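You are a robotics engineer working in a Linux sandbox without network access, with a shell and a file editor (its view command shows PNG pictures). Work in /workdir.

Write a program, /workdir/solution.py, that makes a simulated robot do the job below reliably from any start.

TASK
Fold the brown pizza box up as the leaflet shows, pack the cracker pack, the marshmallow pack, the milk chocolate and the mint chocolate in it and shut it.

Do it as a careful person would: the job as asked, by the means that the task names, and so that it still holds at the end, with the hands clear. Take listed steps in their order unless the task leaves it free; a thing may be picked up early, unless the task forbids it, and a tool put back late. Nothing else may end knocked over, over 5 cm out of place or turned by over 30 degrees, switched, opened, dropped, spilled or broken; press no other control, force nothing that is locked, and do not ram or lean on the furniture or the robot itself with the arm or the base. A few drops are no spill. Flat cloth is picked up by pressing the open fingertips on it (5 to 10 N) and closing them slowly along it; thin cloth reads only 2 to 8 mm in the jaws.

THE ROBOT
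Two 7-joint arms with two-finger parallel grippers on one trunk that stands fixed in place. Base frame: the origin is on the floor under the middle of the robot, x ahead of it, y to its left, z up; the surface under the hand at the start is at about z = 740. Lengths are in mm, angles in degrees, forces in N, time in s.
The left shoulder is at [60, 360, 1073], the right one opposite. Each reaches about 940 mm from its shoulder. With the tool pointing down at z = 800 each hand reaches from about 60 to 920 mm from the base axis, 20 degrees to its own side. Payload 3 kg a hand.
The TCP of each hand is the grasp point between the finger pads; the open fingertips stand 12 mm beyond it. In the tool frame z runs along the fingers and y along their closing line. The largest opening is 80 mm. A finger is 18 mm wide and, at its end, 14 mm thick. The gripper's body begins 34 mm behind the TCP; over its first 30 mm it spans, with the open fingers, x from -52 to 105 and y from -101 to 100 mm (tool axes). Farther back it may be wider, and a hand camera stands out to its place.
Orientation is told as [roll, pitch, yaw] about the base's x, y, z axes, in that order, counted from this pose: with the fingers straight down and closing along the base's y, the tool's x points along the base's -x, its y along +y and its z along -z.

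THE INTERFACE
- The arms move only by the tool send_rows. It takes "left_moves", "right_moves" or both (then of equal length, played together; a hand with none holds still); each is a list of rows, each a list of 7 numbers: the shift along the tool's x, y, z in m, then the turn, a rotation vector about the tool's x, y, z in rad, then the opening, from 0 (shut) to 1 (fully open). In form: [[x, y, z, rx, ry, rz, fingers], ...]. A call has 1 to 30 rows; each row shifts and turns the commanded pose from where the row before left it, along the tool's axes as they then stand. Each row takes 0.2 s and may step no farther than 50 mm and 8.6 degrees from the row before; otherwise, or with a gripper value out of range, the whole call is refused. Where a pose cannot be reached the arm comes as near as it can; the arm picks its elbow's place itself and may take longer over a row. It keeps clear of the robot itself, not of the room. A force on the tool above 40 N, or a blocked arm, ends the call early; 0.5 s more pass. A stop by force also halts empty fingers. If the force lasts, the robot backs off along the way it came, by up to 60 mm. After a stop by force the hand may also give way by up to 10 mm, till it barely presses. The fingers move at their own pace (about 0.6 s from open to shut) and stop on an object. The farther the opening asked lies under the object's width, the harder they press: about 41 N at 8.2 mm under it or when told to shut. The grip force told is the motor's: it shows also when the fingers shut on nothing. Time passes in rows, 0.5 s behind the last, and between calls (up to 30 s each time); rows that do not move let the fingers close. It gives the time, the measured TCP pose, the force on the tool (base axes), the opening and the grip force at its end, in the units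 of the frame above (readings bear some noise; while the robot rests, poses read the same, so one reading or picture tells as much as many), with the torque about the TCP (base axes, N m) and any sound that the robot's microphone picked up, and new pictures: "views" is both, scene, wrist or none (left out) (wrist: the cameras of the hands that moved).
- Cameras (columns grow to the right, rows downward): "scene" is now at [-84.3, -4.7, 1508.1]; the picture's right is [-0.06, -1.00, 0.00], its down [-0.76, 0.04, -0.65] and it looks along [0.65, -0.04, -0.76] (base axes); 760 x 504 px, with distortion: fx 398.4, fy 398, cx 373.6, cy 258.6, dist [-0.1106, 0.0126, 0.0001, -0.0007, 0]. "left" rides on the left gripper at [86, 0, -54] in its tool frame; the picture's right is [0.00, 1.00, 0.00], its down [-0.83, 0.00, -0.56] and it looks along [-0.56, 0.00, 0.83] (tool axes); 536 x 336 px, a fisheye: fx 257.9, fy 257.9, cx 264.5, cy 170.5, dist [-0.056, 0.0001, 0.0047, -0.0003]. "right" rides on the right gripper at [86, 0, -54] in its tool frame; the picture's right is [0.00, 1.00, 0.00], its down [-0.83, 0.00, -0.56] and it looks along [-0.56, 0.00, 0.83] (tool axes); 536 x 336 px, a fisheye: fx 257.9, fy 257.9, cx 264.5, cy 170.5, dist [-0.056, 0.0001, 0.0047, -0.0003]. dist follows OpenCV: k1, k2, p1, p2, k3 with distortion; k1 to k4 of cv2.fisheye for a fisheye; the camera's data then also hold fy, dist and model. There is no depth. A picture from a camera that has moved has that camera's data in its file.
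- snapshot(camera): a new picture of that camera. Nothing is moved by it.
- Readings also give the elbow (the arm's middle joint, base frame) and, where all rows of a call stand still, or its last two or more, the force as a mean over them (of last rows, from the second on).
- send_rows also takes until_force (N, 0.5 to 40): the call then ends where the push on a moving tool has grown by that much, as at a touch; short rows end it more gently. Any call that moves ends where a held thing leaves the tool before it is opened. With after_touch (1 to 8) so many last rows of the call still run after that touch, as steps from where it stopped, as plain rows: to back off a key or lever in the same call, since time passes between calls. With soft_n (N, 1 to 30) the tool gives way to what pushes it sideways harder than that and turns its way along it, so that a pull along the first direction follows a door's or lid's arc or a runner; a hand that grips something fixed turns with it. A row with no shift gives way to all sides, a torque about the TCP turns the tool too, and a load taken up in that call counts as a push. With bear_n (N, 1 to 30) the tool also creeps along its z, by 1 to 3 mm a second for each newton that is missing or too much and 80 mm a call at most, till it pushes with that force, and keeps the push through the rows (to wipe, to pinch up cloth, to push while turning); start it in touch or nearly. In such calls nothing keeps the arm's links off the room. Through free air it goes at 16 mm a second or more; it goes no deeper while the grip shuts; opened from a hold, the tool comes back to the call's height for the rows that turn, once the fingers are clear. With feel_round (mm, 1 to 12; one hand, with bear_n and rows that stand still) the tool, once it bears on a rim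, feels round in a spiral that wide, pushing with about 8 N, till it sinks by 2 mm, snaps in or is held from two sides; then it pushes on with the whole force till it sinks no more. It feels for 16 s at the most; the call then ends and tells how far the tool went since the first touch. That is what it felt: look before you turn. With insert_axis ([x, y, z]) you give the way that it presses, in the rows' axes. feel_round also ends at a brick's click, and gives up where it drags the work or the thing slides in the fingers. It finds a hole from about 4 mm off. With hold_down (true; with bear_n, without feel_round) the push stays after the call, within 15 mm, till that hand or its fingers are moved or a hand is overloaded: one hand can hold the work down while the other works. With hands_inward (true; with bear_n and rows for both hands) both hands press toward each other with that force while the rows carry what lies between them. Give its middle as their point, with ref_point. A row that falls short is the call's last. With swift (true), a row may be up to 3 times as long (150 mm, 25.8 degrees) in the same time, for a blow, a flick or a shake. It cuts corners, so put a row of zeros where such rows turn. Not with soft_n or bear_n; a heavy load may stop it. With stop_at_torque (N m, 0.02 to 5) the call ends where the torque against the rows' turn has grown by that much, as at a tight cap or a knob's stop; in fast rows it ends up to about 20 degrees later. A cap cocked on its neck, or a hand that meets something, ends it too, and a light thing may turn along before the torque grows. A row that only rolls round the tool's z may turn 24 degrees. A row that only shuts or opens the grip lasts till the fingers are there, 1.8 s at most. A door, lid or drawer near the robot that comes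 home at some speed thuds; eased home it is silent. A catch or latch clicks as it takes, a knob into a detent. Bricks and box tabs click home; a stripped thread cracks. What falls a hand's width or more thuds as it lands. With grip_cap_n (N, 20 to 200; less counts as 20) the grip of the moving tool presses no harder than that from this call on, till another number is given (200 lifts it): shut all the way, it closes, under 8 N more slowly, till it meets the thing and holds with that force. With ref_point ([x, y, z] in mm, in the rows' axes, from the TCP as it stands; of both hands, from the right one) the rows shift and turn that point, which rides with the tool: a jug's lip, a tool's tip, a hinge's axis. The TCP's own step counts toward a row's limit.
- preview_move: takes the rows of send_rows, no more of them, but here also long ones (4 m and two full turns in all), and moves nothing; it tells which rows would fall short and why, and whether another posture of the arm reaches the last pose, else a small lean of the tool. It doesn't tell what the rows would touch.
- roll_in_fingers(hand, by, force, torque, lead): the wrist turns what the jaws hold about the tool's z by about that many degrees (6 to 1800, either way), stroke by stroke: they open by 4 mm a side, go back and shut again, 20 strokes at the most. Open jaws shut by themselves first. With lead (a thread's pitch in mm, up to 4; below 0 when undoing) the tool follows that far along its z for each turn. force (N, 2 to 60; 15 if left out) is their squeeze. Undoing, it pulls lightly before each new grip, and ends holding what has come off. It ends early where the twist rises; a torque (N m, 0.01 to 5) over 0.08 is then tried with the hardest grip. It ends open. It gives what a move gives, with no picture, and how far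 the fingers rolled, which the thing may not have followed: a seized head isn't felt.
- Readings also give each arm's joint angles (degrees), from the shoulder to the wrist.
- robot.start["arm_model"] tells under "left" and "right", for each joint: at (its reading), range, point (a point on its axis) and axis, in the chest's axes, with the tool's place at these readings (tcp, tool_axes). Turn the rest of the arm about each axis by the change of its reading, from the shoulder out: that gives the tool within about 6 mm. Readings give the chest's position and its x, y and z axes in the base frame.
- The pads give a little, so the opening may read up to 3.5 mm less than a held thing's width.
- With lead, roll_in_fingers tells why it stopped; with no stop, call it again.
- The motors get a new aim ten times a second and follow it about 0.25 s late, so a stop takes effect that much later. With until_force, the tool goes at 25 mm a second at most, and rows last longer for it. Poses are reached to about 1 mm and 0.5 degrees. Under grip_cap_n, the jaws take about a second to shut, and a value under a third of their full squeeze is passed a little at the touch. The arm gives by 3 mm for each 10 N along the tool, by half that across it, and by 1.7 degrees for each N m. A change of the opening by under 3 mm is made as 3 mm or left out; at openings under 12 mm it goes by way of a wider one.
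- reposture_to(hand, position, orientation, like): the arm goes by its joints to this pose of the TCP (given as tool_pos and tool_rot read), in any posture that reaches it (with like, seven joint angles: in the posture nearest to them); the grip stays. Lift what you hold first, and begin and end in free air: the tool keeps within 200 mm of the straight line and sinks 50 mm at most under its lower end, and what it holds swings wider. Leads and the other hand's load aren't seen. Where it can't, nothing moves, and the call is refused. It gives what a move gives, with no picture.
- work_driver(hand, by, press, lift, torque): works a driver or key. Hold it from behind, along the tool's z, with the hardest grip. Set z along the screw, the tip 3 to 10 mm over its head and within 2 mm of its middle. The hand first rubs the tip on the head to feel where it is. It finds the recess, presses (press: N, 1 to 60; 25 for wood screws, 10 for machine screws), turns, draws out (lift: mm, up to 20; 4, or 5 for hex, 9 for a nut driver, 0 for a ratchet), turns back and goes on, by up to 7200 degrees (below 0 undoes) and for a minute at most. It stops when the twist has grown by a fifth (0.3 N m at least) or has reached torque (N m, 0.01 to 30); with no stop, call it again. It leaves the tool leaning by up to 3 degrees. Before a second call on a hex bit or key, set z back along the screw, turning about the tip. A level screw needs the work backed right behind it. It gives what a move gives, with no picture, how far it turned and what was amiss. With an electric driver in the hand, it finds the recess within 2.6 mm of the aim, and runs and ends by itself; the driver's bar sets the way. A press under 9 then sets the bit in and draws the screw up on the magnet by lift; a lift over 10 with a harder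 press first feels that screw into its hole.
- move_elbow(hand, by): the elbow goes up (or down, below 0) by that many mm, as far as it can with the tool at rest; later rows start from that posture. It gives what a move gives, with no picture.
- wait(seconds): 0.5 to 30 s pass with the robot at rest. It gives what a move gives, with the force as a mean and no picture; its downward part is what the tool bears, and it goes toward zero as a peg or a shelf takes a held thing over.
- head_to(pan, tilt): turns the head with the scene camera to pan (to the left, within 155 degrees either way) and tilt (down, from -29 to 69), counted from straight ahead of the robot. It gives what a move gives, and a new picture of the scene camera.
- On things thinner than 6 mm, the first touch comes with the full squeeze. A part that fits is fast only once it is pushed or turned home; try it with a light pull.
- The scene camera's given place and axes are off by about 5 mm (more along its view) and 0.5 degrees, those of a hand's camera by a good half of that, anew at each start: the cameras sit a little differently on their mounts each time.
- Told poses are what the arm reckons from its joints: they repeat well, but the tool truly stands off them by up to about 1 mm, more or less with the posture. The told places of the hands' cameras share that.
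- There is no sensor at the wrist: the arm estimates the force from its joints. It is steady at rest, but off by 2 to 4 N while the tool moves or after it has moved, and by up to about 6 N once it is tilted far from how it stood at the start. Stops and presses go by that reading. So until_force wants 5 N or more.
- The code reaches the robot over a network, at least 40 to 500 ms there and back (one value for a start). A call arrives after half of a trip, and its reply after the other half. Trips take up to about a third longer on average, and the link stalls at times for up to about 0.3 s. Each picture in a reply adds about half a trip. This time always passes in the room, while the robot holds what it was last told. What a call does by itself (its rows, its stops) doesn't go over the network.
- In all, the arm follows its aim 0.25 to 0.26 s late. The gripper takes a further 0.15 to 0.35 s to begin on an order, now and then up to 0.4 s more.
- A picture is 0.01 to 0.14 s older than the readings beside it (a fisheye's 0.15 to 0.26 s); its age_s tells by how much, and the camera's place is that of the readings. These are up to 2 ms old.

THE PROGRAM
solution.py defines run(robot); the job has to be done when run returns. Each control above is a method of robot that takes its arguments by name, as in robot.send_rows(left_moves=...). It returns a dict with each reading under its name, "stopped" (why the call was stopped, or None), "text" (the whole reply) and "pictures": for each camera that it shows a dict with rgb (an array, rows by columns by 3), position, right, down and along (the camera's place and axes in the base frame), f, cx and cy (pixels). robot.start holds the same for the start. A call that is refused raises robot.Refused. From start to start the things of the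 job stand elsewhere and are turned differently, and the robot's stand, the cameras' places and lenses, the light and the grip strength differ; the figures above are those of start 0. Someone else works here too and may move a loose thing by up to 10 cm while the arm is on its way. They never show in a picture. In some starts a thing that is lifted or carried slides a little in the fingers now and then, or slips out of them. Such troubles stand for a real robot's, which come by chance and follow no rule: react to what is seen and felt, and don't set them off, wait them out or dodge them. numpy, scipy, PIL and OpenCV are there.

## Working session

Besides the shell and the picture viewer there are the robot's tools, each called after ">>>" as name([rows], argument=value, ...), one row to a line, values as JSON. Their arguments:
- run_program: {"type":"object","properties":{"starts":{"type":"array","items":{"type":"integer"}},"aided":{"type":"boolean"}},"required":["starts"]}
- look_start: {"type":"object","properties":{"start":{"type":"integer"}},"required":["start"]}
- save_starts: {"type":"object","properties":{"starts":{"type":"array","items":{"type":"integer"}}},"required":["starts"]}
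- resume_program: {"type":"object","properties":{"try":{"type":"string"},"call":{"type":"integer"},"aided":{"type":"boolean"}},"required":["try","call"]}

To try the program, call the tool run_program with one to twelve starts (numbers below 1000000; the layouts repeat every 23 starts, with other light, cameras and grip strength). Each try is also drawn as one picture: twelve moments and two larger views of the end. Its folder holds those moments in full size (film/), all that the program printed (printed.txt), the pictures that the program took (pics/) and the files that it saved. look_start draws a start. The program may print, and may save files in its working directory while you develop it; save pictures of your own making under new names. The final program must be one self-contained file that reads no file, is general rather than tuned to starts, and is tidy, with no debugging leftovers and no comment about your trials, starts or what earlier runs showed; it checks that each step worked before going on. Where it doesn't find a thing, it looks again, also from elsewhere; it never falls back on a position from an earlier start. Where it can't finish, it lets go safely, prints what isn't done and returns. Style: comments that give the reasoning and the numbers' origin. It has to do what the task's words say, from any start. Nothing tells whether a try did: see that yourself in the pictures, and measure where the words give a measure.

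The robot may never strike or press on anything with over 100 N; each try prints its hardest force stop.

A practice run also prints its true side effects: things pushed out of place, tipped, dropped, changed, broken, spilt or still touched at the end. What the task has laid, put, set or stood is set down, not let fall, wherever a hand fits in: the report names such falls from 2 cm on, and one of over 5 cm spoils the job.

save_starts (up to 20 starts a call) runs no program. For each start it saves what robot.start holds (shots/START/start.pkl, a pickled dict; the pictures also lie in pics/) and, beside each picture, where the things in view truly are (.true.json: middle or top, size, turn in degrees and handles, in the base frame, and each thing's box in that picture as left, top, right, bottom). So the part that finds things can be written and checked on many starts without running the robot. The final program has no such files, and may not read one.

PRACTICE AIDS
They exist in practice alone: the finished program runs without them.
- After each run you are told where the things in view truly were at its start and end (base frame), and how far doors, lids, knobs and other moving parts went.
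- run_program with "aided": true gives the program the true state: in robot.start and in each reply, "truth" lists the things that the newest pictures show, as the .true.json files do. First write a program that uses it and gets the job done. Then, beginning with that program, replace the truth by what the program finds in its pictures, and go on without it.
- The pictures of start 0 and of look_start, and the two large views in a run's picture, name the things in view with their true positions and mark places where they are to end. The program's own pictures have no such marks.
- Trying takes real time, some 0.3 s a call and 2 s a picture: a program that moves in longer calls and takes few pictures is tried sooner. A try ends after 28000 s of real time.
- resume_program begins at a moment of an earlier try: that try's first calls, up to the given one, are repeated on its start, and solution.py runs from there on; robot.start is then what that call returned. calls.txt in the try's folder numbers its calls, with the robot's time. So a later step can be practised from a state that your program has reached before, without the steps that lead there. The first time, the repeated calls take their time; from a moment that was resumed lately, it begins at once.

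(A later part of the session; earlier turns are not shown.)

```bash
cd /workdir && cat dev/dry.py dev/kin.py | cut -c1-220
```

```text
"""kinematic stand-in for the robot: min-norm IK, reports arm-arm gap, reach and joint margins"""
import sys, os, pickle; sys.path.insert(0,'/workdir/dev')
from kin import *
R0_ = np.diag([-1.0, 1.0, -1.0])
class Dry:
    class Refused(Exception): pass
    dry = True
    def __init__(s, n=17, q=None):
        st = pickle.load(open(f'/workdir/shots/{n}/start.pkl', 'rb')); s.st = st
        s.A = {h: Arm(h, st) for h in ('left', 'right')}; s.q = {h: np.array((q or {}).get(h, st[h + '_joint angles']), float) for h in s.A}
        s.cmd = {h: s.A[h].fk(s.q[h])[:2] for h in s.A}; s.g = {h: 1 for h in s.A}; s.t = 0; s.reset()
        s.start = dict(st); s.start.update(s.reply())
    def reset(s): s.gap = (999, 0, 0, None); s.err = 0; s.marg = (999, '')
    def reply(s):
        r = dict(time_s=s.t, stopped=None, text='', pictures={})
        for h in s.A:
            p, R = s.cmd[h]
            r.update({h + '_tool_pos': list(p), h + '_tool_rot': list(Rot.from_matrix(R @ R0_.T).as_euler('xyz', degrees=True)), h + '_contact_force': [0, 0, 0], h + '_moment': [0, 0, 0], h + '_opening': s.g[h] * 80, h +
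        return r
    def check(s):
        g = gap(*[s.A[h].balls(s.q[h], s.g[h] * 80) for h in s.A])
        if g[0] < s.gap[0]: s.gap = (g[0], int(g[1]), int(g[2]), [np.round(s.cmd[h][0]).astype(int).tolist() for h in s.A])
        for h in s.A:
            m = np.minimum(s.q[h] - s.A[h].lim[:, 0], s.A[h].lim[:, 1] - s.q[h])
            if m.min() < s.marg[0]: s.marg = (m.min(), h[0] + str(m.argmin() + 1))
    def send_rows(s, left_moves=None, right_moves=None, **kw):
        mv = {h: m for h, m in (('left', left_moves), ('right', right_moves)) if m}
        for k in range(len(next(iter(mv.values())))):
            for h, m in mv.items():
                p, R = s.cmd[h]; row = np.array(m[k]); p = p + R @ row[:3] * 1000; R = R @ Rot.from_rotvec(row[3:6]).as_matrix()
                assert np.linalg.norm(row[:3]) <= 0.0501 and np.linalg.norm(row[3:6]) <= math.radians(8.6), row
                s.cmd[h] = (p, R); s.g[h] = row[6]; s.q[h], e = s.A[h].ik(p, R, s.q[h], it=8); s.err = max(s.err, e)
            s.t += 0.2; s.check()
        s.t += 0.9; return s.reply()
    def reposture_to(s, hand, position, orientation, like):
        p, R = np.array(position), Rot.from_euler('xyz', orientation, degrees=True).as_matrix() @ R0_
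        like = np.array(like, float); q0 = s.q[hand]; q, e = s.A[hand].ik(p, R, like, like, 60); s.err = max(s.err, e); s.cmd[hand] = (p, R)
        for k in np.linspace(0, 1, 10): s.q[hand] = q0 + (q - q0) * k; s.check()
        s.t += 3; return s.reply()
    def wait(s, seconds): s.t += seconds; return s.reply()
    def snapshot(s, camera): r = s.reply(); r['pictures'] = {camera: None}; return r
    def report(s, tag):
        print(f'{str(tag):14.14s} t{s.t:4.0f} gap {s.gap[0]:4.0f} {s.gap[1:]} err {s.err:.0f} lim {s.marg[0]:.0f}{s.marg[1]}', *[np.round(s.q[h]).astype(int).tolist() for h in s.A]); s.reset()
import pickle, numpy as np, math
from scipy.spatial.transform import Rotation as Rot
ST = pickle.load(open('/workdir/shots/17/start.pkl', 'rb'))
def rod(a, t):
    K = np.array([[0, -a[2], a[1]], [a[2], 0, -a[0]], [-a[1], a[0], 0]]); return np.eye(3) + math.sin(t) * K + (1 - math.cos(t)) * K @ K
class Arm:
    def __init__(s, h, st=ST):
        m = st['arm_model'][h]; s.h = h; s.q0 = np.array(m['at']); s.lim = np.array(m['range']); o = np.array(st['chest position'])
        s.P = np.array(m['point']) + o; s.A = np.array(m['axis']); s.A /= np.linalg.norm(s.A, axis=1)[:, None]
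        s.t = np.array(m['tcp']) + o; s.T = np.array(m['tool_axes']).T
    def fk(s, q):
        R, p = np.eye(3), np.zeros(3); P = []; A = []
        for i in range(7):
            P.append(R @ s.P[i] + p); A.append(R @ s.A[i])
            Q = rod(s.A[i], math.radians(q[i] - s.q0[i])); p = p + R @ (s.P[i] - Q @ s.P[i]); R = R @ Q
        return R @ s.t + p, R @ s.T, np.array(P), np.array(A)
    def jac(s, q):
        t, T, P, A = s.fk(q); return t, T, np.vstack([np.cross(A, t - P).T / 300, A.T])
    def ik(s, p, R, q, like=None, it=30):
        q = np.array(q, float)
        for k in range(it):
            t, T, J = s.jac(q); e = np.r_[(p - t) / 300, Rot.from_matrix(R @ T.T).as_rotvec()]
            Ji = J.T @ np.linalg.inv(J @ J.T + 1e-4 * np.eye(6)); d = Ji @ e
            if like is not None and k < it - 5: d += 0.5 * (np.eye(7) - Ji @ J) @ np.radians(like - q)
            d *= min(1, 0.3 / (abs(d).max() + 1e-9)); q = np.clip(q + np.degrees(d), *s.lim.T)
            if like is None and abs(e).max() < 2e-4: break
        return q, np.linalg.norm(e[:3]) * 300
    def balls(s, q, g=30):
        t, T, P, A = s.fk(q); B = []
        for y in (-75, -40, 0, 40, 75):
            for z in (-60, -78): B.append((*(t + T @ [0, y, z]), 31))
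        B += [(*(t + T @ [x, 0, z]), r) for x, z, r in ((-35, -65, 20), (85, -62, 22), (60, -85, 20), (0, -125, 46), (0, -170, 48), (0, -215, 50), (0, -240, 48))]
        B += [(*(t + T @ [0, k * (g / 2 + 10), z]), 14) for k in (-1, 1) for z in (0, -20)]
        w, el = P[5], P[3]; u = (el - w) / np.linalg.norm(el - w); n = A[5] * (-1 if s.h == 'left' else 1)
        f = A[4] * np.sign(A[4] @ u)
        B += [(*w, 52), (*(w + n * 50), 52), (*(w + n * 75 + f * 30), 45), (*(w + n * 85 + f * 90), 38), (*(w + n * 65 + f * 150), 42), (*(w + n * 20 + f * 210), 58), (*(w + f * 280), 60), (*(w + f * 350), 60), (*el, 75)
        return np.array(B)
def gap(a, b):
    D = np.linalg.norm(a[:, None, :3] - b[None, :, :3], axis=2) - a[:, None, 3] - b[None, :, 3]
    i, j = np.unravel_index(D.argmin(), D.shape); return D[i, j], i, j
if __name__ == '__main__':
    import sys, re, glob
    L, R = Arm('left'), Arm('right'); prev = None
    for l in open(glob.glob(f'/workdir/runs/{sys.argv[1]}*/joints.txt')[0]):
        v = list(map(int, re.findall(r'-?\d+', l))); ql, qr = np.array(v[4:11]), np.array(v[14:21])
        if prev is not None and abs(np.r_[ql, qr] - prev).max() < 4: continue
        out = ''
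        if prev is not None:
            for A, q0, q1 in ((L, prev[:7], ql), (R, prev[7:], qr)):
                a, b = A.fk(q0), A.fk(q1); rv = Rot.from_matrix(a[1].T @ b[1]).as_rotvec(); q = q0
                for k in np.linspace(0, 1, 15)[1:]: q, _ = A.ik(a[0] + (b[0] - a[0]) * k, a[1] @ Rot.from_rotvec(rv * k).as_matrix(), q)
                out += f' {q1} pred-err {np.round(q - q1).astype(int)[:3]}'
        prev = np.r_[ql, qr]
        print(v[0], np.round(gap(L.balls(ql), R.balls(qr))), out)
```

>>> run_program(starts=[0,6,11,21], aided=true)

```text
start 0: the program ran to its end; ended at 799 s after 427 calls; force stops 1, the hardest at 40 N; side effects: none; picture: runs/049_start0/film.png
truly, at the start (base frame, mm): brown pizza box middle [485.0, -107.0, 741.0], turned -136.0 degrees; cracker pack middle [808.0, 79.0, 751.0], turned 35.0 degrees; brown pizza box inside top [486.0, -109.0, 743.0], turned -136.0 degrees; marshmallow pack middle [543.0, 141.0, 752.0], turned 55.0 degrees; milk chocolate middle [708.0, 164.0, 748.0], turned 4.0 degrees; mint chocolate middle [578.0, 51.0, 748.0], turned -13.0 degrees; brown pizza box lid middle [631.0, -260.0, 741.0], turned to 0.0 degrees (shut 90.0, open 0.0); brown pizza box right lid wing middle [566.0, -327.0, 741.0], turned to 0.0 degrees (shut 90.0, open 0.0); brown pizza box lid flap middle [699.0, -331.0, 741.0], turned to 0.0 degrees (shut 90.0, open 0.0); brown pizza box left lid wing middle [700.0, -198.0, 741.0], turned to 0.0 degrees (shut 90.0, open 0.0); brown pizza box back wall middle [560.0, -186.0, 741.0], turned to -0.0 degrees (shut 90.0, open 0.0); brown pizza box right back ear middle [485.0, -256.0, 741.0], turned to 0.0 degrees (shut 90.0, open 0.0); brown pizza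 box left back ear middle [634.0, -114.0, 741.0], turned to 0.0 degrees (shut 90.0, open 0.0); leaflet middle [912.0, -374.0, 873.0], turned -132.0 degrees; brown pizza box right side middle [410.0, -179.0, 741.0], turned to 0.0 degrees (shut 90.0, open 0.0); brown pizza box left side middle [559.0, -36.0, 741.0], turned to 0.0 degrees (shut 90.0, open 0.0)
truly, at the end (base frame, mm): brown pizza box middle [445.0, -75.0, 741.0], turned -89.0 degrees; brown pizza box inside top [447.0, -75.0, 743.0], turned -89.0 degrees; brown pizza box right side middle [446.0, -154.0, 766.0], turned to 89.4 degrees (shut 90.0, open 0.0); brown pizza box right lid wing middle [450.0, -150.0, 769.0], turned to 88.1 degrees (shut 90.0, open 0.0); brown pizza box lid middle [452.0, -75.0, 788.0], turned to 93.9 degrees (shut 90.0, open 0.0); brown pizza box wall top middle [364.0, -76.0, 790.0], turned to 87.0 degrees (shut 90.0, open 0.0); brown pizza box back wall middle [530.0, -74.0, 766.0], turned to 87.5 degrees (shut 90.0, open 0.0); brown pizza box lid flap middle [372.0, -76.0, 766.0], turned to 85.8 degrees (shut 90.0, open 0.0); brown pizza box inner wall middle [368.0, -76.0, 766.0], turned to 92.2 degrees (shut 90.0, open 0.0); brown pizza box front wall middle [360.0, -76.0, 766.0], turned to 89.4 degrees (shut 90.0, open 0.0)
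truly, parts that move: brown pizza box lid turns from 90 (shut) to 0 (open) degrees: 0 at the start, -1.2 to 93.9 on the way, 93.9 at the end; brown pizza box right lid wing turns from 90 (shut) to 0 (open) degrees: 0 at the start, 0 to 154.5 on the way, 88.1 at the end; brown pizza box lid flap turns from 90 (shut) to 0 (open) degrees: 0 at the start, 0 to 95.2 on the way, 85.8 at the end; brown pizza box left lid wing turns from 90 (shut) to 0 (open) degrees: 0 at the start, 0 to 170.7 on the way, 100.6 at the end; brown pizza box back wall turns from 90 (shut) to 0 (open) degrees: -0 at the start, -1.2 to 90.5 on the way, 87.5 at the end; brown pizza box right back ear turns from 90 (shut) to 0 (open) degrees: 0 at the start, -8.5 to 147.9 on the way, 89.5 at the end; brown pizza box left back ear turns from 90 (shut) to 0 (open) degrees: 0 at the start, -6.8 to 148.4 on the way, 89.4 at the end; brown pizza box right side turns from 90 (shut) to 0 (open) degrees: 0 at the start, 0 to 140.2 on the way, 89.4 at the end
survey 13 t20; set_out 79 t127; 82 ['feel_table'] stopped in row 9 (right hand): the force on the tool passed 
fold_sides 111 t205; fold_ears 145 t270; 176 ['roll_in'] stopped in row 4 (left hand): the held thing left the tool; 
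fold_front 192 t359; fold_wings 279 t530; fold_flap 317 t598; pack 384 t714; shut 423 t788; The box is folded, packed and shut.
let_go 425 t792;

start 6: the program ran to its end; ended at 963 s after 433 calls; force stops 0; side effects: none; picture: runs/049_start6/film.png
truly, at the start (base frame, mm): brown pizza box middle [432.0, -208.0, 741.0], turned -96.0 degrees; cracker pack middle [654.0, 169.0, 751.0], turned -7.0 degrees; brown pizza box inside top [434.0, -208.0, 743.0], turned -96.0 degrees; marshmallow pack middle [488.0, 40.0, 752.0], turned 106.0 degrees; milk chocolate middle [623.0, 72.0, 748.0], turned 53.0 degrees; mint chocolate middle [622.0, -9.0, 748.0], turned -4.0 degrees; brown pizza box back wall middle [540.0, -219.0, 741.0], turned to -0.0 degrees (shut 90.0, open 0.0); brown pizza box left back ear middle [550.0, -117.0, 741.0], turned to 0.0 degrees (shut 90.0, open 0.0); brown pizza box left side middle [443.0, -105.0, 741.0], turned to 0.0 degrees (shut 90.0, open 0.0); brown pizza box right back ear middle [528.0, -321.0, 741.0], turned to 0.0 degrees (shut 90.0, open 0.0); brown pizza box lid middle [642.0, -230.0, 741.0], turned to 0.0 degrees (shut 90.0, open 0.0); brown pizza box right side middle [421.0, -311.0, 741.0], turned to 0.0 degrees (shut 90.0, open 0.0); brown pizza box left lid wing middle [655.0, -137.0, 741.0], turned to 0.0 degrees (shut 90.0, open 0.0); brown pizza box right lid wing middle [636.0, -323.0, 741.0], turned to 0.0 degrees (shut 90.0, open 0.0); brown pizza box front wall middle [324.0, -197.0, 741.0], turned to -0.0 degrees (shut 90.0, open 0.0); brown pizza box left front ear middle [333.0, -94.0, 741.0], turned to -0.0 degrees (shut 90.0, open 0.0)
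truly, at the end (base frame, mm): brown pizza box inside top [427.0, -56.0, 743.0], turned -89.0 degrees; brown pizza box right side middle [427.0, -135.0, 766.0], turned to 89.5 degrees (shut 90.0, open 0.0); brown pizza box right lid wing middle [432.0, -131.0, 769.0], turned to 87.8 degrees (shut 90.0, open 0.0); brown pizza box lid middle [433.0, -56.0, 788.0], turned to 93.9 degrees (shut 90.0, open 0.0); brown pizza box wall top middle [345.0, -58.0, 790.0], turned to 85.9 degrees (shut 90.0, open 0.0); brown pizza box back wall middle [511.0, -54.0, 766.0], turned to 87.5 degrees (shut 90.0, open 0.0)
truly, parts that move: brown pizza box back wall turns from 90 (shut) to 0 (open) degrees: -0 at the start, -1.1 to 90.5 on the way, 87.5 at the end; brown pizza box left back ear turns from 90 (shut) to 0 (open) degrees: 0 at the start, -7 to 147.9 on the way, 89.4 at the end; brown pizza box left side turns from 90 (shut) to 0 (open) degrees: 0 at the start, 0 to 139.5 on the way, 89.6 at the end; brown pizza box right back ear turns from 90 (shut) to 0 (open) degrees: 0 at the start, -9.7 to 148.1 on the way, 89.6 at the end; brown pizza box lid turns from 90 (shut) to 0 (open) degrees: 0 at the start, -1 to 93.9 on the way, 93.9 at the end; brown pizza box right side turns from 90 (shut) to 0 (open) degrees: 0 at the start, 0 to 140.7 on the way, 89.5 at the end; brown pizza box left lid wing turns from 90 (shut) to 0 (open) degrees: 0 at the start, 0 to 172 on the way, 102.3 at the end; brown pizza box right lid wing turns from 90 (shut) to 0 (open) degrees: 0 at the start, 0 to 151.2 on the way, 87.8 at the end
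survey 13 t22; 62 reposture_to REFUSED it found no way there; nothing moved
set_out 82 t169; fold_sides 113 t254; fold_ears 147 t330; 177 ['roll_in'] stopped in row 4 (left hand): the held thing left the tool; 
fold_front 191 t431; fold_wings 286 t642; fold_flap 323 t719; pack 390 t862; shut 429 t949; The box is folded, packed and shut.
let_go 431 t954;

start 11: the program ran to its end; ended at 535 s after 302 calls; force stops 0; side effects: none; picture: runs/049_start11/film.png
truly, at the start (base frame, mm): brown pizza box middle [598.0, -233.0, 741.0], turned -173.0 degrees; cracker pack middle [876.0, -17.0, 751.0], turned -52.0 degrees; brown pizza box inside top [598.0, -234.0, 743.0], turned -173.0 degrees; marshmallow pack middle [692.0, 80.0, 752.0], turned 121.0 degrees; milk chocolate middle [865.0, -150.0, 748.0], turned -175.0 degrees; mint chocolate middle [776.0, -96.0, 748.0], turned 95.0 degrees; brown pizza box right back ear middle [510.0, -353.0, 741.0], turned to 0.0 degrees (shut 90.0, open 0.0); brown pizza box back wall middle [612.0, -340.0, 741.0], turned to -0.0 degrees (shut 90.0, open 0.0); brown pizza box inner wall middle [577.0, -71.0, 741.0], turned to -0.0 degrees (shut 90.0, open 0.0); brown pizza box right side middle [496.0, -246.0, 741.0], turned to 0.0 degrees (shut 90.0, open 0.0); brown pizza box right lid wing middle [534.0, -457.0, 741.0], turned to 0.0 degrees (shut 90.0, open 0.0); brown pizza box left front ear middle [686.0, -110.0, 741.0], turned to -0.0 degrees (shut 90.0, open 0.0); brown pizza box lid middle [625.0, -442.0, 741.0], turned to -0.0 degrees (shut 90.0, open 0.0); brown pizza box wall top middle [580.0, -98.0, 741.0], turned to -0.0 degrees (shut 90.0, open 0.0); brown pizza box front wall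 middle [584.0, -125.0, 741.0], turned to -0.0 degrees (shut 90.0, open 0.0); brown pizza box left back ear middle [714.0, -326.0, 741.0], turned to 0.0 degrees (shut 90.0, open 0.0)
truly, at the end (base frame, mm): brown pizza box middle [598.0, -233.0, 741.0], turned -173.0 degrees; cracker pack middle [854.0, 36.0, 751.0], turned -57.0 degrees; brown pizza box inside top [598.0, -234.0, 743.0], turned -173.0 degrees; marshmallow pack middle [692.0, 80.0, 752.0], turned 121.0 degrees; milk chocolate middle [781.0, 135.0, 748.0], turned -114.0 degrees; mint chocolate middle [602.0, 78.0, 748.0], turned 35.0 degrees; brown pizza box right back ear middle [510.0, -353.0, 741.0], turned to 0.0 degrees (shut 90.0, open 0.0); brown pizza box right lid wing middle [534.0, -457.0, 741.0], turned to 0.0 degrees (shut 90.0, open 0.0); brown pizza box back wall middle [612.0, -340.0, 741.0], turned to -0.0 degrees (shut 90.0, open 0.0); brown pizza box right side middle [496.0, -246.0, 741.0], turned to 0.0 degrees (shut 90.0, open 0.0); brown pizza box lid middle [625.0, -442.0, 741.0], turned to -0.0 degrees (shut 90.0, open 0.0); brown pizza box lid flap middle [638.0, -540.0, 741.0], turned to 0.0 degrees (shut 90.0, open 0.0); brown pizza box left lid wing middle [718.0, -433.0, 741.0], turned to 0.0 degrees (shut 90.0, open 0.0); brown pizza box left back ear middle [714.0, -326.0, 741.0], turned to 0.0 degrees (shut 90.0, open 0.0); brown pizza box right front ear middle [482.0, -137.0, 741.0], turned to -0.0 degrees (shut 90.0, open 0.0); brown pizza box left side middle [700.0, -219.0, 741.0], turned to -0.0 degrees (shut 90.0, open 0.0)
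truly, parts that move: brown pizza box right back ear turns from 90 (shut) to 0 (open) degrees: 0 at the start, 0 to 0 on the way, 0 at the end; brown pizza box back wall turns from 90 (shut) to 0 (open) degrees: -0 at the start, -0 to -0 on the way, -0 at the end; brown pizza box inner wall turns from 90 (shut) to 0 (open) degrees: -0 at the start, -0 to -0 on the way, -0 at the end; brown pizza box right side turns from 90 (shut) to 0 (open) degrees: 0 at the start, 0 to 0 on the way, 0 at the end; brown pizza box right lid wing turns from 90 (shut) to 0 (open) degrees: 0 at the start, 0 to 0 on the way, 0 at the end; brown pizza box left front ear turns from 90 (shut) to 0 (open) degrees: -0 at the start, -0 to -0 on the way, -0 at the end; brown pizza box lid turns from 90 (shut) to 0 (open) degrees: -0 at the start, -0 to -0 on the way, -0 at the end; brown pizza box wall top turns from 90 (shut) to 0 (open) degrees: -0 at the start, -0 to -0 on the way, -0 at the end
survey 13 t19; 53 ['lay_aside']  t 2, 7 at its end (1 is at the shoulder); short by 15.0 mm and 2.0 degrees)
54 ['lay_aside']  t 2, 7 at its end (1 is at the shoulder); short by 32.0 mm and 4.0 degrees)
Letting go, since a pose is out of reach.
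55 ['let_go']  nt 2, 7 at its end (1 is at the shoulder); short by 6.0 mm and 1.0 degrees)
Letting go, since the cracker pack could not be taken.
Letting go, since the cracker pack could not be taken.
Letting go, since the cracker pack could not be taken.
Letting go, since the cracker pack could not be taken.
set_out 298 t525; Stopped at setting out the blank: it did not work in 5 goes.  Not done: setting out the blank, folding the sides, folding the ears, folding the front wall, folding the wings, folding the flap, packing, shutting the lid.
let_go 300 t527;

start 21: the program ran to its end; ended at 470 s after 266 calls; force stops 2, the hardest at 40 N; side effects: none; picture: runs/049_start21/film.png
truly, at the start (base frame, mm): brown pizza box middle [571.0, -134.0, 741.0], turned -151.0 degrees; cracker pack middle [923.0, -175.0, 751.0], turned 149.0 degrees; brown pizza box inside top [572.0, -135.0, 743.0], turned -151.0 degrees; marshmallow pack middle [798.0, 60.0, 752.0], turned 1.0 degrees; milk chocolate middle [748.0, -65.0, 748.0], turned -34.0 degrees; mint chocolate middle [663.0, 90.0, 748.0], turned -174.0 degrees; brown pizza box right lid wing middle [593.0, -367.0, 741.0], turned to 0.0 degrees (shut 90.0, open 0.0); brown pizza box right back ear middle [533.0, -278.0, 741.0], turned to 0.0 degrees (shut 90.0, open 0.0); brown pizza box inner wall middle [492.0, 9.0, 741.0], turned to -0.0 degrees (shut 90.0, open 0.0); brown pizza box left front ear middle [608.0, 12.0, 741.0], turned to -0.0 degrees (shut 90.0, open 0.0); brown pizza box wall top middle [505.0, -15.0, 741.0], turned to -0.0 degrees (shut 90.0, open 0.0); brown pizza box lid middle [673.0, -319.0, 741.0], turned to 0.0 degrees (shut 90.0, open 0.0); brown pizza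 box back wall middle [623.0, -229.0, 741.0], turned to -0.0 degrees (shut 90.0, open 0.0); brown pizza box front wall middle [519.0, -39.0, 741.0], turned to -0.0 degrees (shut 90.0, open 0.0); brown pizza box right side middle [480.0, -184.0, 741.0], turned to -0.0 degrees (shut 90.0, open 0.0); brown pizza box lid flap middle [720.0, -405.0, 741.0], turned to 0.0 degrees (shut 90.0, open 0.0)
truly, at the end (base frame, mm): brown pizza box middle [476.0, -95.0, 742.0], turned -90.0 degrees; cracker pack middle [756.0, 206.0, 751.0], turned -152.0 degrees; brown pizza box inside top [478.0, -95.0, 743.0], turned -90.0 degrees; marshmallow pack middle [778.0, 102.0, 752.0], turned 0.0 degrees; milk chocolate middle [821.0, 294.0, 748.0], turned 56.0 degrees; mint chocolate middle [663.0, 90.0, 748.0], turned -174.0 degrees; brown pizza box right side middle [476.0, -177.0, 766.0], turned to 83.2 degrees (shut 90.0, open 0.0); brown pizza box right front ear middle [392.0, -148.0, 769.0], turned to 83.7 degrees (shut 90.0, open 0.0); brown pizza box right back ear middle [560.0, -150.0, 768.0], turned to 83.6 degrees (shut 90.0, open 0.0); brown pizza box inner wall middle [378.0, -95.0, 789.0], turned to 61.9 degrees (shut 90.0, open 0.0); brown pizza box wall top middle [356.0, -95.0, 777.0], turned to 53.9 degrees (shut 90.0, open 0.0); brown pizza box front wall middle [374.0, -95.0, 757.0], turned to 41.4 degrees (shut 90.0, open 0.0); brown pizza box right lid wing middle [691.0, -188.0, 742.0], turned to 0.1 degrees (shut 90.0, open 0.0); brown pizza box back wall middle [584.0, -95.0, 742.0], turned to -0.1 degrees (shut 90.0, open 0.0)
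truly, parts that move: brown pizza box right lid wing turns from 90 (shut) to 0 (open) degrees: 0 at the start, 0 to 0.2 on the way, 0.1 at the end; brown pizza box right back ear turns from 90 (shut) to 0 (open) degrees: 0 at the start, -7.2 to 148.3 on the way, 83.6 at the end; brown pizza box inner wall turns from 90 (shut) to 0 (open) degrees: -0 at the start, -0 to 111.1 on the way, 61.9 at the end; brown pizza box left front ear turns from 90 (shut) to 0 (open) degrees: -0 at the start, -6.9 to 148.6 on the way, 87.8 at the end; brown pizza box wall top turns from 90 (shut) to 0 (open) degrees: -0 at the start, -0 to 97.2 on the way, 53.9 at the end; brown pizza box lid turns from 90 (shut) to 0 (open) degrees: 0 at the start, 0 to 1.3 on the way, 0 at the end; brown pizza box back wall turns from 90 (shut) to 0 (open) degrees: -0 at the start, -1.2 to 2.9 on the way, -0.1 at the end; brown pizza box front wall turns from 90 (shut) to 0 (open) degrees: -0 at the start, -0 to 91.3 on the way, 41.4 at the end
survey 13 t18; 86 ['feel_table'] stopped in row 8 (right hand): the force on the tool passed 
87 ['feel_table'] stopped in row 5 (right hand): the force on the tool passed 
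set_out 100 t164; fold_sides 131 t239; fold_ears 165 t303; fold_front 262 t460; Stopped at folding the front wall: it did not work in 4 goes.  Not done: folding the front wall, folding the wings, folding the flap, packing, shutting the lid.
let_go 264 t463;
```

```bash
cd /workdir && for s in 0 6; do echo == $s; grep -E "box \[|measured|->|MOVED|!!" runs/049_start$s/log.txt | sed -e 's/ est .*//' -e "s/'//g" | cut -c1-250; done
```

```text
== 0
13 t20 [] box [485, -107, -137] err [-0.5, -0.0, 0.7] share [0.8, 0.72] true {}
      MOVED marshmallow pack [543, 141, 757] [602, 172, 758] since 21 tilt 0
      MOVED mint chocolate [578, 50, 748] [577, 50, 779] since 35 tilt 0
      MOVED mint chocolate [577, 50, 779] [683, 238, 778] since 36 tilt 0
      MOVED mint chocolate [683, 238, 778] [683, 238, 754] since 37 tilt 0
      MOVED cracker pack [807, 79, 757] [811, 236, 758] since 51 tilt 0
64 t107 [set_out] box [485, -107, -137] err [0.2, 0.3, 0.7] share [0.7] true {}
      MOVED brown pizza box [485, -107, 746] [448, -32, 746] since 70 tilt 1
79 t127 [set_out] box [447, -31, -90] err [0.8, -0.1, 0.8] share [0.76] true {}
111 t205 [fold_sides] box [447, -32, -90] err [-0.3, -0.6, 0.3] share [0.76] true {right side: 83, left side: 83}
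      measured left side 81 q 0.72
      -> left side 81
      measured right side 81 q 0.71
      -> right side 82
128 t237 [fold_ears] box [447, -34, -91] err [-1.0, 0.1, 0.6] share [0.72] true {right back ear: 84, right side: 82, left side: 82, left front ear: 87}
      measured left front ear 90 q 0.32
      -> left front ear 89
      measured right back ear 87 q 0.36
      -> right back ear 85
145 t270 [fold_ears] box [447, -33, -91] err [-1.0, 0.8, 0.6] share [0.71] true {right back ear: 84, left back ear: 88, right side: 82, left side: 82, right front ear: 85, left front ear: 87}
      measured left back ear 87 q 0.51
      -> left back ear 88
      measured right front ear 102 q 0.24
      -> right front ear 86
192 t359 [fold_front] box [446, -30, -91] err [-1.5, -0.4, 0.6] share [0.76] true {right back ear: 83, left back ear: 87, right side: 89, left side: 89, right front ear: 90, wall top: 89, inner wall: 90, front wall: 89, left front ear: 90}
      measured inner 93 q 0.62
      -> inner 93
      MOVED brown pizza box [446, -31, 742] [445, -3, 749] since 215 tilt 6
228 t431 [fold_wings] box [447, -26, -90] err [-30.4, -0.8, 0.2] share [0.41] true {right back ear: 83, left back ear: 87, right side: 89, left side: 89, right front ear: 90, wall top: 89, inner wall: 90, front wall: 89, left front ear: 90}
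      measured left wing 27 q 0.18
      -> left wing 60
      measured right wing 75 q 0.35
      -> right wing 76
      MOVED brown pizza box [445, 1, 742] [444, 12, 742] since 233 tilt 0
      MOVED brown pizza box [444, 11, 742] [444, -7, 741] since 237 tilt 0
      MOVED brown pizza box [444, -7, 742] [457, -22, 742] since 241 tilt 0
249 t477 [fold_wings] box [458, -24, -102] err [-1.9, -0.9, -0.1] share [0.56, 0.13] true {right back ear: 83, left back ear: 87, right side: 89, left side: 89, right front ear: 90, wall top: 89, inner wall: 90, front wall: 89, left front ear: 90}
      measured left wing 99 q 0.65
      -> left wing 101
      measured right wing 21 q 0.58
      -> right wing 21
      MOVED brown pizza box [457, -24, 742] [445, -33, 742] since 252 tilt 0
260 t495 [fold_wings] box [446, -33, -91] err [0.4, -0.6, 0.6] share [0.77] true {right back ear: 83, left back ear: 87, right side: 89, left side: 90, right front ear: 90, wall top: 89, inner wall: 90, front wall: 89, left front ear: 90}
279 t530 [fold_wings] box [446, -33, -91] err [-1.8, -0.6, 0.6] share [0.72] true {right back ear: 83, left back ear: 87, right side: 89, left side: 90, right front ear: 90, wall top: 89, inner wall: 90, front wall: 89, left front ear: 90}
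      measured left wing 99 q 0.56
      -> left wing 100
      measured right wing 87 q 0.57
      -> right wing 86
      MOVED brown pizza box [447, -31, 742] [427, -56, 742] since 283 tilt 0
      MOVED brown pizza box [427, -56, 742] [445, -74, 742] since 309 tilt 0
317 t598 [fold_flap] box [446, -74, -90] err [-0.2, -1.0, 0.3] share [0.63] true {right back ear: 83, left back ear: 87, right side: 89, left side: 89, right front ear: 90, wall top: 88, inner wall: 92, front wall: 89, left front ear: 90}
      measured flap 51 q 0.46
      -> flap 49
      MOVED cracker pack [811, 235, 751] [810, 236, 814] since 324 tilt 0
      MOVED cracker pack [810, 236, 814] [490, -71, 814] since 325 tilt 0
      MOVED cracker pack [490, -71, 814] [490, -71, 754] since 326 tilt 0
335 t632 [pack] box [446, -74, -90] err [0.0, -0.9, 0.2] share [0.76] true {left lid wing: 102, right back ear: 83, left back ear: 87, right side: 89, left side: 89, wall top: 88, inner wall: 92, front wall: 89, left front ear: 90}
      MOVED marshmallow pack [602, 172, 752] [602, 172, 816] since 341 tilt 0
      MOVED marshmallow pack [602, 172, 816] [420, -74, 815] since 342 tilt 0
      MOVED marshmallow pack [420, -74, 815] [419, -75, 755] since 343 tilt 0
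352 t660 [pack] box [446, -73, -90] err [1.0, -0.8, 0.2] share [0.75] true {left lid wing: 102, right back ear: 83, left back ear: 87, right side: 89, left side: 89, wall top: 88, inner wall: 92, front wall: 89, left front ear: 90}
      MOVED milk chocolate [708, 166, 748] [708, 166, 812] since 358 tilt 0
      MOVED milk chocolate [708, 166, 812] [490, -73, 813] since 359 tilt 0
      MOVED milk chocolate [490, -73, 813] [491, -73, 773] since 360 tilt 0
368 t686 [pack] box [445, -75, -90] err [-0.6, -0.5, -0.0] share [0.83] true {left lid wing: 102, right back ear: 83, left back ear: 87, right side: 89, left side: 89, wall top: 88, inner wall: 92, front wall: 89, left front ear: 90}
      MOVED mint chocolate [683, 238, 748] [683, 238, 813] since 374 tilt 0
      MOVED mint chocolate [683, 238, 813] [419, -76, 811] since 375 tilt 0
      MOVED mint chocolate [419, -76, 811] [420, -76, 775] since 376 tilt 0
384 t714 [pack] box [446, -75, -90] err [-1.5, -1.2, -0.3] share [0.7] true {left lid wing: 102, right back ear: 83, left back ear: 87, right side: 89, left side: 89, wall top: 88, inner wall: 92, front wall: 89, left front ear: 90}
389 t720 [shut] box [446, -76, -90] err [-2.4, -0.8, -0.2] share [0.59] true {right back ear: 83, left back ear: 87, right side: 89, left side: 89, right front ear: 90, wall top: 88, inner wall: 92, front wall: 89, left front ear: 90}
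423 t788 [shut] box [446, -76, -89] err [-1.4, -1.2, 0.4] share [0.6, 0.46] true {lid: 94, right lid wing: 88, left lid wing: 101, back wall: 88, right back ear: 90, left back ear: 89, right side: 89, left side: 89, right front ear: 90, left front ea
      measured lid 93 q 0.42
      -> lid 93
== 6
13 t22 [] box [432, -208, -96] err [0.4, 0.5, -0.3] share [0.87, 0.77] true {}
      MOVED milk chocolate [623, 72, 748] [624, 72, 780] since 20 tilt 0
      MOVED milk chocolate [624, 72, 780] [533, 173, 779] since 21 tilt 0
      MOVED milk chocolate [533, 173, 779] [533, 173, 754] since 22 tilt 0
      MOVED mint chocolate [622, -10, 754] [763, 117, 753] since 36 tilt 0
      MOVED marshmallow pack [487, 39, 752] [487, 39, 783] since 50 tilt 0
      MOVED marshmallow pack [487, 39, 783] [588, 277, 782] since 51 tilt 0
      MOVED marshmallow pack [588, 277, 782] [589, 277, 758] since 52 tilt 0
67 t144 [set_out] box [431, -207, -96] err [0.6, 0.6, -0.3] share [0.88] true {}
      MOVED brown pizza box [433, -207, 746] [451, -37, 745] since 73 tilt 0
82 t169 [set_out] box [450, -37, -90] err [0.2, -0.3, -0.0] share [0.91] true {}
113 t254 [fold_sides] box [452, -36, -89] err [0.0, 0.2, -0.5] share [0.87] true {left side: 83, right side: 84}
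      measured left side 81 q 0.72
      -> left side 82
      measured right side 81 q 0.54
      -> right side 83
130 t293 [fold_ears] box [452, -36, -89] err [-0.2, -0.5, -0.7] share [0.78] true {right back ear: 85, left side: 83, right side: 84, left front ear: 87}
      measured left front ear 90 q 0.45
      -> left front ear 89
      measured right back ear 87 q 0.4
      -> right back ear 86
147 t330 [fold_ears] box [453, -35, -89] err [0.5, 0.1, 0.1] share [0.78] true {left back ear: 88, right back ear: 85, left side: 83, right side: 83, left front ear: 87, right front ear: 85}
      measured left back ear 90 q 0.53
      -> left back ear 89
      measured right front ear 87 q 0.28
      -> right front ear 88
191 t431 [fold_front] box [453, -34, -89] err [0.2, -0.0, -0.5] share [0.82] true {left back ear: 87, right back ear: 84, left side: 89, right side: 89, front wall: 90, left front ear: 90, right front ear: 90, wall top: 81, inner wall: 98}
      measured inner 93 q 0.75
      -> inner 94
      MOVED brown pizza box [452, -33, 741] [451, -10, 752] since 214 tilt 8
      MOVED brown pizza box [451, -6, 750] [450, -6, 742] since 217 tilt 0
      MOVED brown pizza box [449, 0, 742] [456, 11, 742] since 219 tilt 0
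      MOVED mint chocolate [764, 118, 748] [766, 135, 748] since 219 tilt 0
227 t514 [fold_wings] box [455, 9, -82] err [-1.1, 0.5, -0.2] share [0.66, 0.31] true {left back ear: 87, right back ear: 84, left side: 89, right side: 89, front wall: 90, left front ear: 90, right front ear: 90, wall top: 81, inner wall: 98}
      measured left wing 99 q 0.58
      -> left wing 100
      measured right wing 30 q 0.77
      -> right wing 29
      MOVED brown pizza box [455, 9, 742] [450, -36, 742] since 230 tilt 0
238 t537 [fold_wings] box [450, -36, -90] err [-0.4, 0.1, -0.2] share [0.75] true {left back ear: 87, right back ear: 84, left side: 90, right side: 89, front wall: 90, left front ear: 90, right front ear: 90, wall top: 81, inner wall: 98}
      MOVED brown pizza box [450, -36, 741] [449, -10, 750] since 244 tilt 6
      MOVED brown pizza box [448, -7, 742] [457, 2, 742] since 249 tilt 0
257 t577 [fold_wings] box [456, 0, -82] err [-0.8, 0.1, -0.7] share [0.67, 0.14] true {left back ear: 87, right back ear: 84, left side: 90, right side: 89, front wall: 90, left front ear: 90, right front ear: 90, wall top: 81, inner wall: 98}
      measured left wing 102 q 0.66
      -> left wing 102
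      measured right wing 39 q 0.71
      -> right wing 40
      MOVED brown pizza box [457, 1, 742] [452, -37, 742] since 260 tilt 0
268 t600 [fold_wings] box [452, -37, -90] err [-0.5, 0.3, -0.4] share [0.74] true {left back ear: 87, right back ear: 84, left side: 90, right side: 89, front wall: 90, left front ear: 90, right front ear: 90, wall top: 81, inner wall: 98}
286 t642 [fold_wings] box [451, -35, -89] err [-0.5, -0.4, -0.9] share [0.75] true {left back ear: 87, right back ear: 84, left side: 90, right side: 89, front wall: 90, left front ear: 90, right front ear: 90, wall top: 81, inner wall: 98}
      measured left wing 102 q 0.68
      -> left wing 102
      measured right wing 84 q 0.52
      -> right wing 85
      MOVED brown pizza box [452, -34, 742] [427, -56, 742] since 290 tilt 0
323 t719 [fold_flap] box [427, -57, -89] err [-0.6, -0.2, -0.5] share [0.74] true {left back ear: 87, right back ear: 84, left side: 90, right side: 89, front wall: 90, left front ear: 90, right front ear: 90, wall top: 82, inner wall: 97}
      measured flap 54 q 0.67
      -> flap 53
      MOVED cracker pack [654, 170, 751] [655, 169, 816] since 330 tilt 0
      MOVED cracker pack [655, 169, 816] [473, -55, 815] since 331 tilt 0
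      MOVED cracker pack [473, -55, 815] [473, -55, 754] since 332 tilt 0
341 t759 [pack] box [426, -56, -90] err [0.2, 0.6, -0.3] share [0.86] true {left back ear: 87, right back ear: 84, left side: 90, right side: 89, left lid wing: 103, front wall: 90, left front ear: 90, wall top: 82, inner wall: 97}
      MOVED marshmallow pack [588, 277, 752] [588, 277, 816] since 347 tilt 0
      MOVED marshmallow pack [588, 277, 816] [403, -57, 817] since 348 tilt 0
      MOVED marshmallow pack [403, -57, 817] [403, -57, 755] since 349 tilt 0
358 t795 [pack] box [427, -56, -90] err [-0.4, 0.3, -0.5] share [0.85] true {left back ear: 87, right back ear: 84, left side: 90, right side: 89, left lid wing: 103, front wall: 90, left front ear: 90, wall top: 82, inner wall: 97}
      MOVED milk chocolate [533, 173, 748] [533, 172, 812] since 364 tilt 0
      MOVED milk chocolate [533, 172, 812] [472, -53, 813] since 365 tilt 0
      MOVED milk chocolate [472, -53, 813] [472, -54, 774] since 366 tilt 0
374 t828 [pack] box [426, -56, -90] err [-0.0, 0.5, -0.4] share [0.89] true {left back ear: 87, right back ear: 84, left side: 90, right side: 89, left lid wing: 103, front wall: 90, left front ear: 90, wall top: 82, inner wall: 97}
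      MOVED mint chocolate [766, 134, 748] [765, 134, 813] since 380 tilt 0
      MOVED mint chocolate [765, 134, 813] [403, -56, 812] since 381 tilt 0
      MOVED mint chocolate [403, -56, 812] [402, -57, 775] since 382 tilt 0
390 t862 [pack] box [427, -56, -90] err [-0.1, 0.3, -0.4] share [0.88] true {left back ear: 87, right back ear: 84, left side: 90, right side: 89, left lid wing: 103, front wall: 90, left front ear: 90, wall top: 82, inner wall: 97}
395 t870 [shut] box [427, -58, -89] err [-1.5, 0.1, -0.7] share [0.67] true {left back ear: 87, right back ear: 84, left side: 90, right side: 89, front wall: 90, left front ear: 90, right front ear: 90, wall top: 82, inner wall: 97}
429 t949 [shut] box [428, -56, -89] err [-0.3, -1.6, -0.4] share [0.6, 0.29] true {back wall: 88, left back ear: 89, right back ear: 90, left side: 90, lid: 94, right side: 90, left lid wing: 102, right lid wing: 88, left front ear: 90, right front e
      measured lid 93 q 0.44
      -> lid 93
```

```bash
cd /workdir && sed -n '/>> roll_in/,/>> look/p' runs/049_start21/log.txt | cut -c1-170 | head -48; sed -n '/>> roll_in/,/>> look/p' runs/049_start0/log.txt | cut -c1-170 | head -30; grep -E "box \[|measured|->" runs/049_start21/log.txt | sed -e 's/ est .*//' -e "s/'//g" | tail -14 | cut -c1-250
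```

```text
    >> roll_in
183 t352 L6 | [-1, -111, 92] F[0, -1, 2] o39.7 | [7, 217, 18] F[0, 0, 14] o80.0 
184 t354 L5 | [-1, -99, 86] F[-1, 0, 3] o39.7 | [7, 217, 18] F[-1, 0, 14] o80.0 
185 t356 L8 | [-1, -83, 72] F[0, 0, 5] o42.8 | [7, 217, 18] F[0, 0, 14] o80.0 
186 t358 L5 | [-1, -76, 65] F[-2, -5, 9] o44.6 | [7, 217, 18] F[0, 1, 14] o80.0 
187 t359 L4 | [1, -70, 61] F[-1, -7, 15] o44.0 | [7, 217, 18] F[-1, 1, 13] o80.0 
188 t361 L4 | [2, -69, 56] F[-1, -7, 23] o44.3 | [7, 217, 18] F[-1, 1, 13] o80.0 
189 t362 R3 | [1, -67, 53] F[2, -4, 16] o45.0 | [7, 215, 111] F[0, 0, -2] o80.0 
190 t363 L4 | [1, -67, 50] F[-1, -2, 24] o39.7 | [7, 215, 110] F[-1, 0, -2] o80.0 
191 t364 L4 | [-1, -72, 31] F[0, 2, 4] o31.9 | [7, 215, 110] F[-1, -1, -2] o80.0 
192 t366 L4 | [-1, -72, 31] F[0, -1, 1] o32.5 | [7, 215, 110] F[-1, 0, -2] o80.0 
193 t367 L4 | [-1, -73, 24] F[0, -1, 6] o32.5 | [7, 215, 110] F[-1, 0, -2] o80.0 
194 t369 L4 | [-1, -76, 23] F[1, 0, 3] o26.4 | [7, 215, 110] F[-1, 0, -2] o80.0 
195 t370 L4 | [-1, -79, 24] F[1, 1, 3] o22.0 | [7, 215, 110] F[-1, 0, -2] o80.0 
196 t372 L4 | [-1, -82, 24] F[0, 0, 4] o13.6 | [7, 215, 110] F[-1, 0, -2] o80.0 
197 t374 L4 | [-1, -82, 24] F[0, -1, 5] o10.8 | [7, 215, 110] F[-1, 0, -2] o80.0 
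198 t376 L4 | [-1, -82, 23] F[1, 0, 2] o12.7 | [7, 215, 110] F[-1, 0, -1] o80.0 
199 t378 L4 | [-1, -82, 23] F[1, -1, 3] o9.9 | [7, 215, 110] F[-2, 0, -2] o80.0 
200 t379 L4 | [-1, -83, 23] F[2, 0, 1] o21.4 | [7, 215, 110] F[-2, 1, -2] o80.0 
201 t380 L2 | [-1, -83, 25] F[2, 0, 1] o75.3 | [7, 215, 110] F[-2, 1, -2] o80.0 
202 t382 L3 | [-1, -65, 113] F[2, 0, 0] o80.0 | [7, 216, 110] F[-2, 1, -2] o80.0 
    >> press_tabs
203 t383 L3 | [-1, -81, 70] F[1, 1, 6] o0.0 | [7, 215, 110] F[-2, 0, -1] o80.0 
204 t385 L7 | [0, -78, 63] F[-4, 2, 21] o0.0 | [7, 215, 110] F[-2, 0, -1] o80.0 
205 t386 L2 | [-1, -80, 112] F[1, 0, 0] o0.0 | [7, 216, 110] F[-1, 0, -2] o80.0 
206 t388 L4 | [-44, -81, 70] F[0, 0, 6] o0.0 | [7, 215, 110] F[-1, 1, 0] o80.0 
207 t390 L7 | [-44, -79, 63] F[-4, 0, 23] o0.0 | [7, 215, 111] F[-1, 1, 0] o80.0 
208 t391 L2 | [-44, -81, 112] F[0, 0, 1] o0.0 | [7, 215, 110] F[-1, 1, -2] o80.0 
209 t392 L5 | [43, -81, 70] F[0, 1, 6] o0.0 | [7, 215, 111] F[-1, 0, -1] o80.0 
210 t394 L7 | [43, -79, 64] F[-6, 1, 22] o0.0 | [7, 215, 111] F[-1, 0, -1] o80.0 
211 t395 L2 | [42, -81, 112] F[0, -1, 0] o0.0 | [7, 215, 110] F[-1, 1, 0] o80.0 
    >> look
    >> roll_in
163 t319 L6 | [1, -110, 92] F[2, -1, 3] o39.5 | [7, 217, 18] F[1, -1, 14] o79.9 
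164 t320 L5 | [1, -98, 86] F[-1, 0, 1] o39.5 | [7, 217, 18] F[1, 0, 14] o79.9 
165 t323 L8 | [1, -82, 71] F[-3, 0, 6] o42.6 | [7, 217, 18] F[1, 0, 14] o79.9 
166 t324 L5 | [1, -75, 65] F[-1, -4, 6] o44.9 | [7, 217, 18] F[0, 0, 13] o79.9 
167 t326 L4 | [2, -69, 60] F[-1, -7, 16] o44.8 | [7, 217, 18] F[0, 1, 13] o79.9 
168 t327 L4 | [2, -67, 51] F[1, -1, 16] o45.4 | [7, 217, 18] F[0, 0, 14] o79.9 
169 t328 R3 | [2, -66, 50] F[2, 0, 12] o45.5 | [7, 215, 109] F[1, -2, -2] o79.9 
170 t330 L4 | [1, -68, 39] F[1, 1, 3] o40.6 | [7, 215, 109] F[1, -2, -1] o79.9 
171 t331 L4 | [1, -72, 30] F[-1, 3, 4] o31.6 | [7, 215, 109] F[1, -2, -2] o79.9 
172 t332 L4 | [1, -72, 29] F[0, 1, 2] o32.1 | [7, 215, 109] F[1, -2, -2] o79.9 
173 t334 L4 | [1, -72, 21] F[1, 0, 2] o32.3 | [7, 215, 109] F[1, -2, -2] o79.9 
174 t335 L4 | [1, -76, 21] F[1, 0, 2] o24.1 | [7, 215, 109] F[1, -2, -2] o79.9 
175 t337 L4 | [0, -79, 21] F[-2, 0, 2] o17.6 | [7, 215, 109] F[1, -1, -2] o79.9 
176 t338 L4 | [1, -80, 21] F[-2, 1, 0] o14.1 | [7, 215, 109] F[2, -1, -1] o79.9 stopped in row 4 (left hand): the held thing left the tool; the commanded p
177 t340 L4R4 | [-1, -80, 22] F[1, 0, 0] o11.8 | [7, 215, 110] F[2, -1, -1] o79.9 
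178 t342 L4 | [0, -80, 23] F[0, 3, 3] o9.9 | [7, 215, 110] F[2, -1, -2] o79.9 
179 t344 L4 | [-1, -81, 22] F[2, 2, 0] o11.3 | [7, 215, 110] F[2, -2, -1] o79.9 
180 t345 L4 | [0, -81, 22] F[1, 1, -1] o15.3 | [7, 215, 110] F[2, -2, -1] o79.9 
181 t346 L4 | [0, -83, 22] F[-1, 1, -1] o21.3 | [7, 215, 110] F[2, -2, -1] o79.9 
182 t348 L2 | [0, -82, 24] F[0, 1, 2] o75.0 | [7, 215, 110] F[2, -2, -2] o79.9 
183 t349 L3 | [0, -65, 112] F[0, 0, -2] o79.9 | [7, 215, 110] F[3, -2, -1] o79.9 
    >> press_tabs
184 t351 L3 | [0, -81, 68] F[-3, 0, 2] o0.0 | [7, 215, 110] F[3, -1, -1] o79.9 
185 t352 L7 | [0, -80, 63] F[-5, -2, 26] o0.0 | [6, 215, 110] F[3, -1, -1] o79.9  heard: click, click
186 t354 L2 | [-1, -80, 111] F[0, -1, -1] o0.0 | [7, 215, 110] F[3, -1, -2] o79.9 
    >> look
      measured right front ear 90 q 0.21
      -> right front ear 86
217 t400 [fold_front] box [485, -98, -88] err [-0.5, -1.0, -0.7] share [0.57, 0.35] true {right back ear: 84, right side: 83, left back ear: 86, right front ear: 84, left side: 83, inner wall: 62, wall top: 48, left front ear: 88}
      measured inner 99 q 0.48
      -> inner 98
232 t421 [fold_front] box [483, -99, -88] err [-1.6, -0.7, -0.7] share [0.57] true {right back ear: 84, right side: 83, left back ear: 86, right front ear: 84, left side: 83, inner wall: 62, wall top: 52, front wall: 47, left front ear: 88}
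      measured inner 102 q 0.46
      -> inner 103
247 t440 [fold_front] box [480, -97, -89] err [-1.3, -0.6, -1.3] share [0.67] true {right back ear: 84, right side: 83, left back ear: 86, right front ear: 84, left side: 83, inner wall: 62, wall top: 52, front wall: 45, left front ear: 88}
      measured inner 102 q 0.48
      -> inner 102
262 t460 [fold_front] box [476, -96, -89] err [-0.7, -0.4, -1.0] share [0.69] true {right back ear: 84, right side: 83, left back ear: 86, right front ear: 84, left side: 83, inner wall: 62, wall top: 54, front wall: 41, left front ear: 88}
      measured inner 102 q 0.52
      -> inner 102
```

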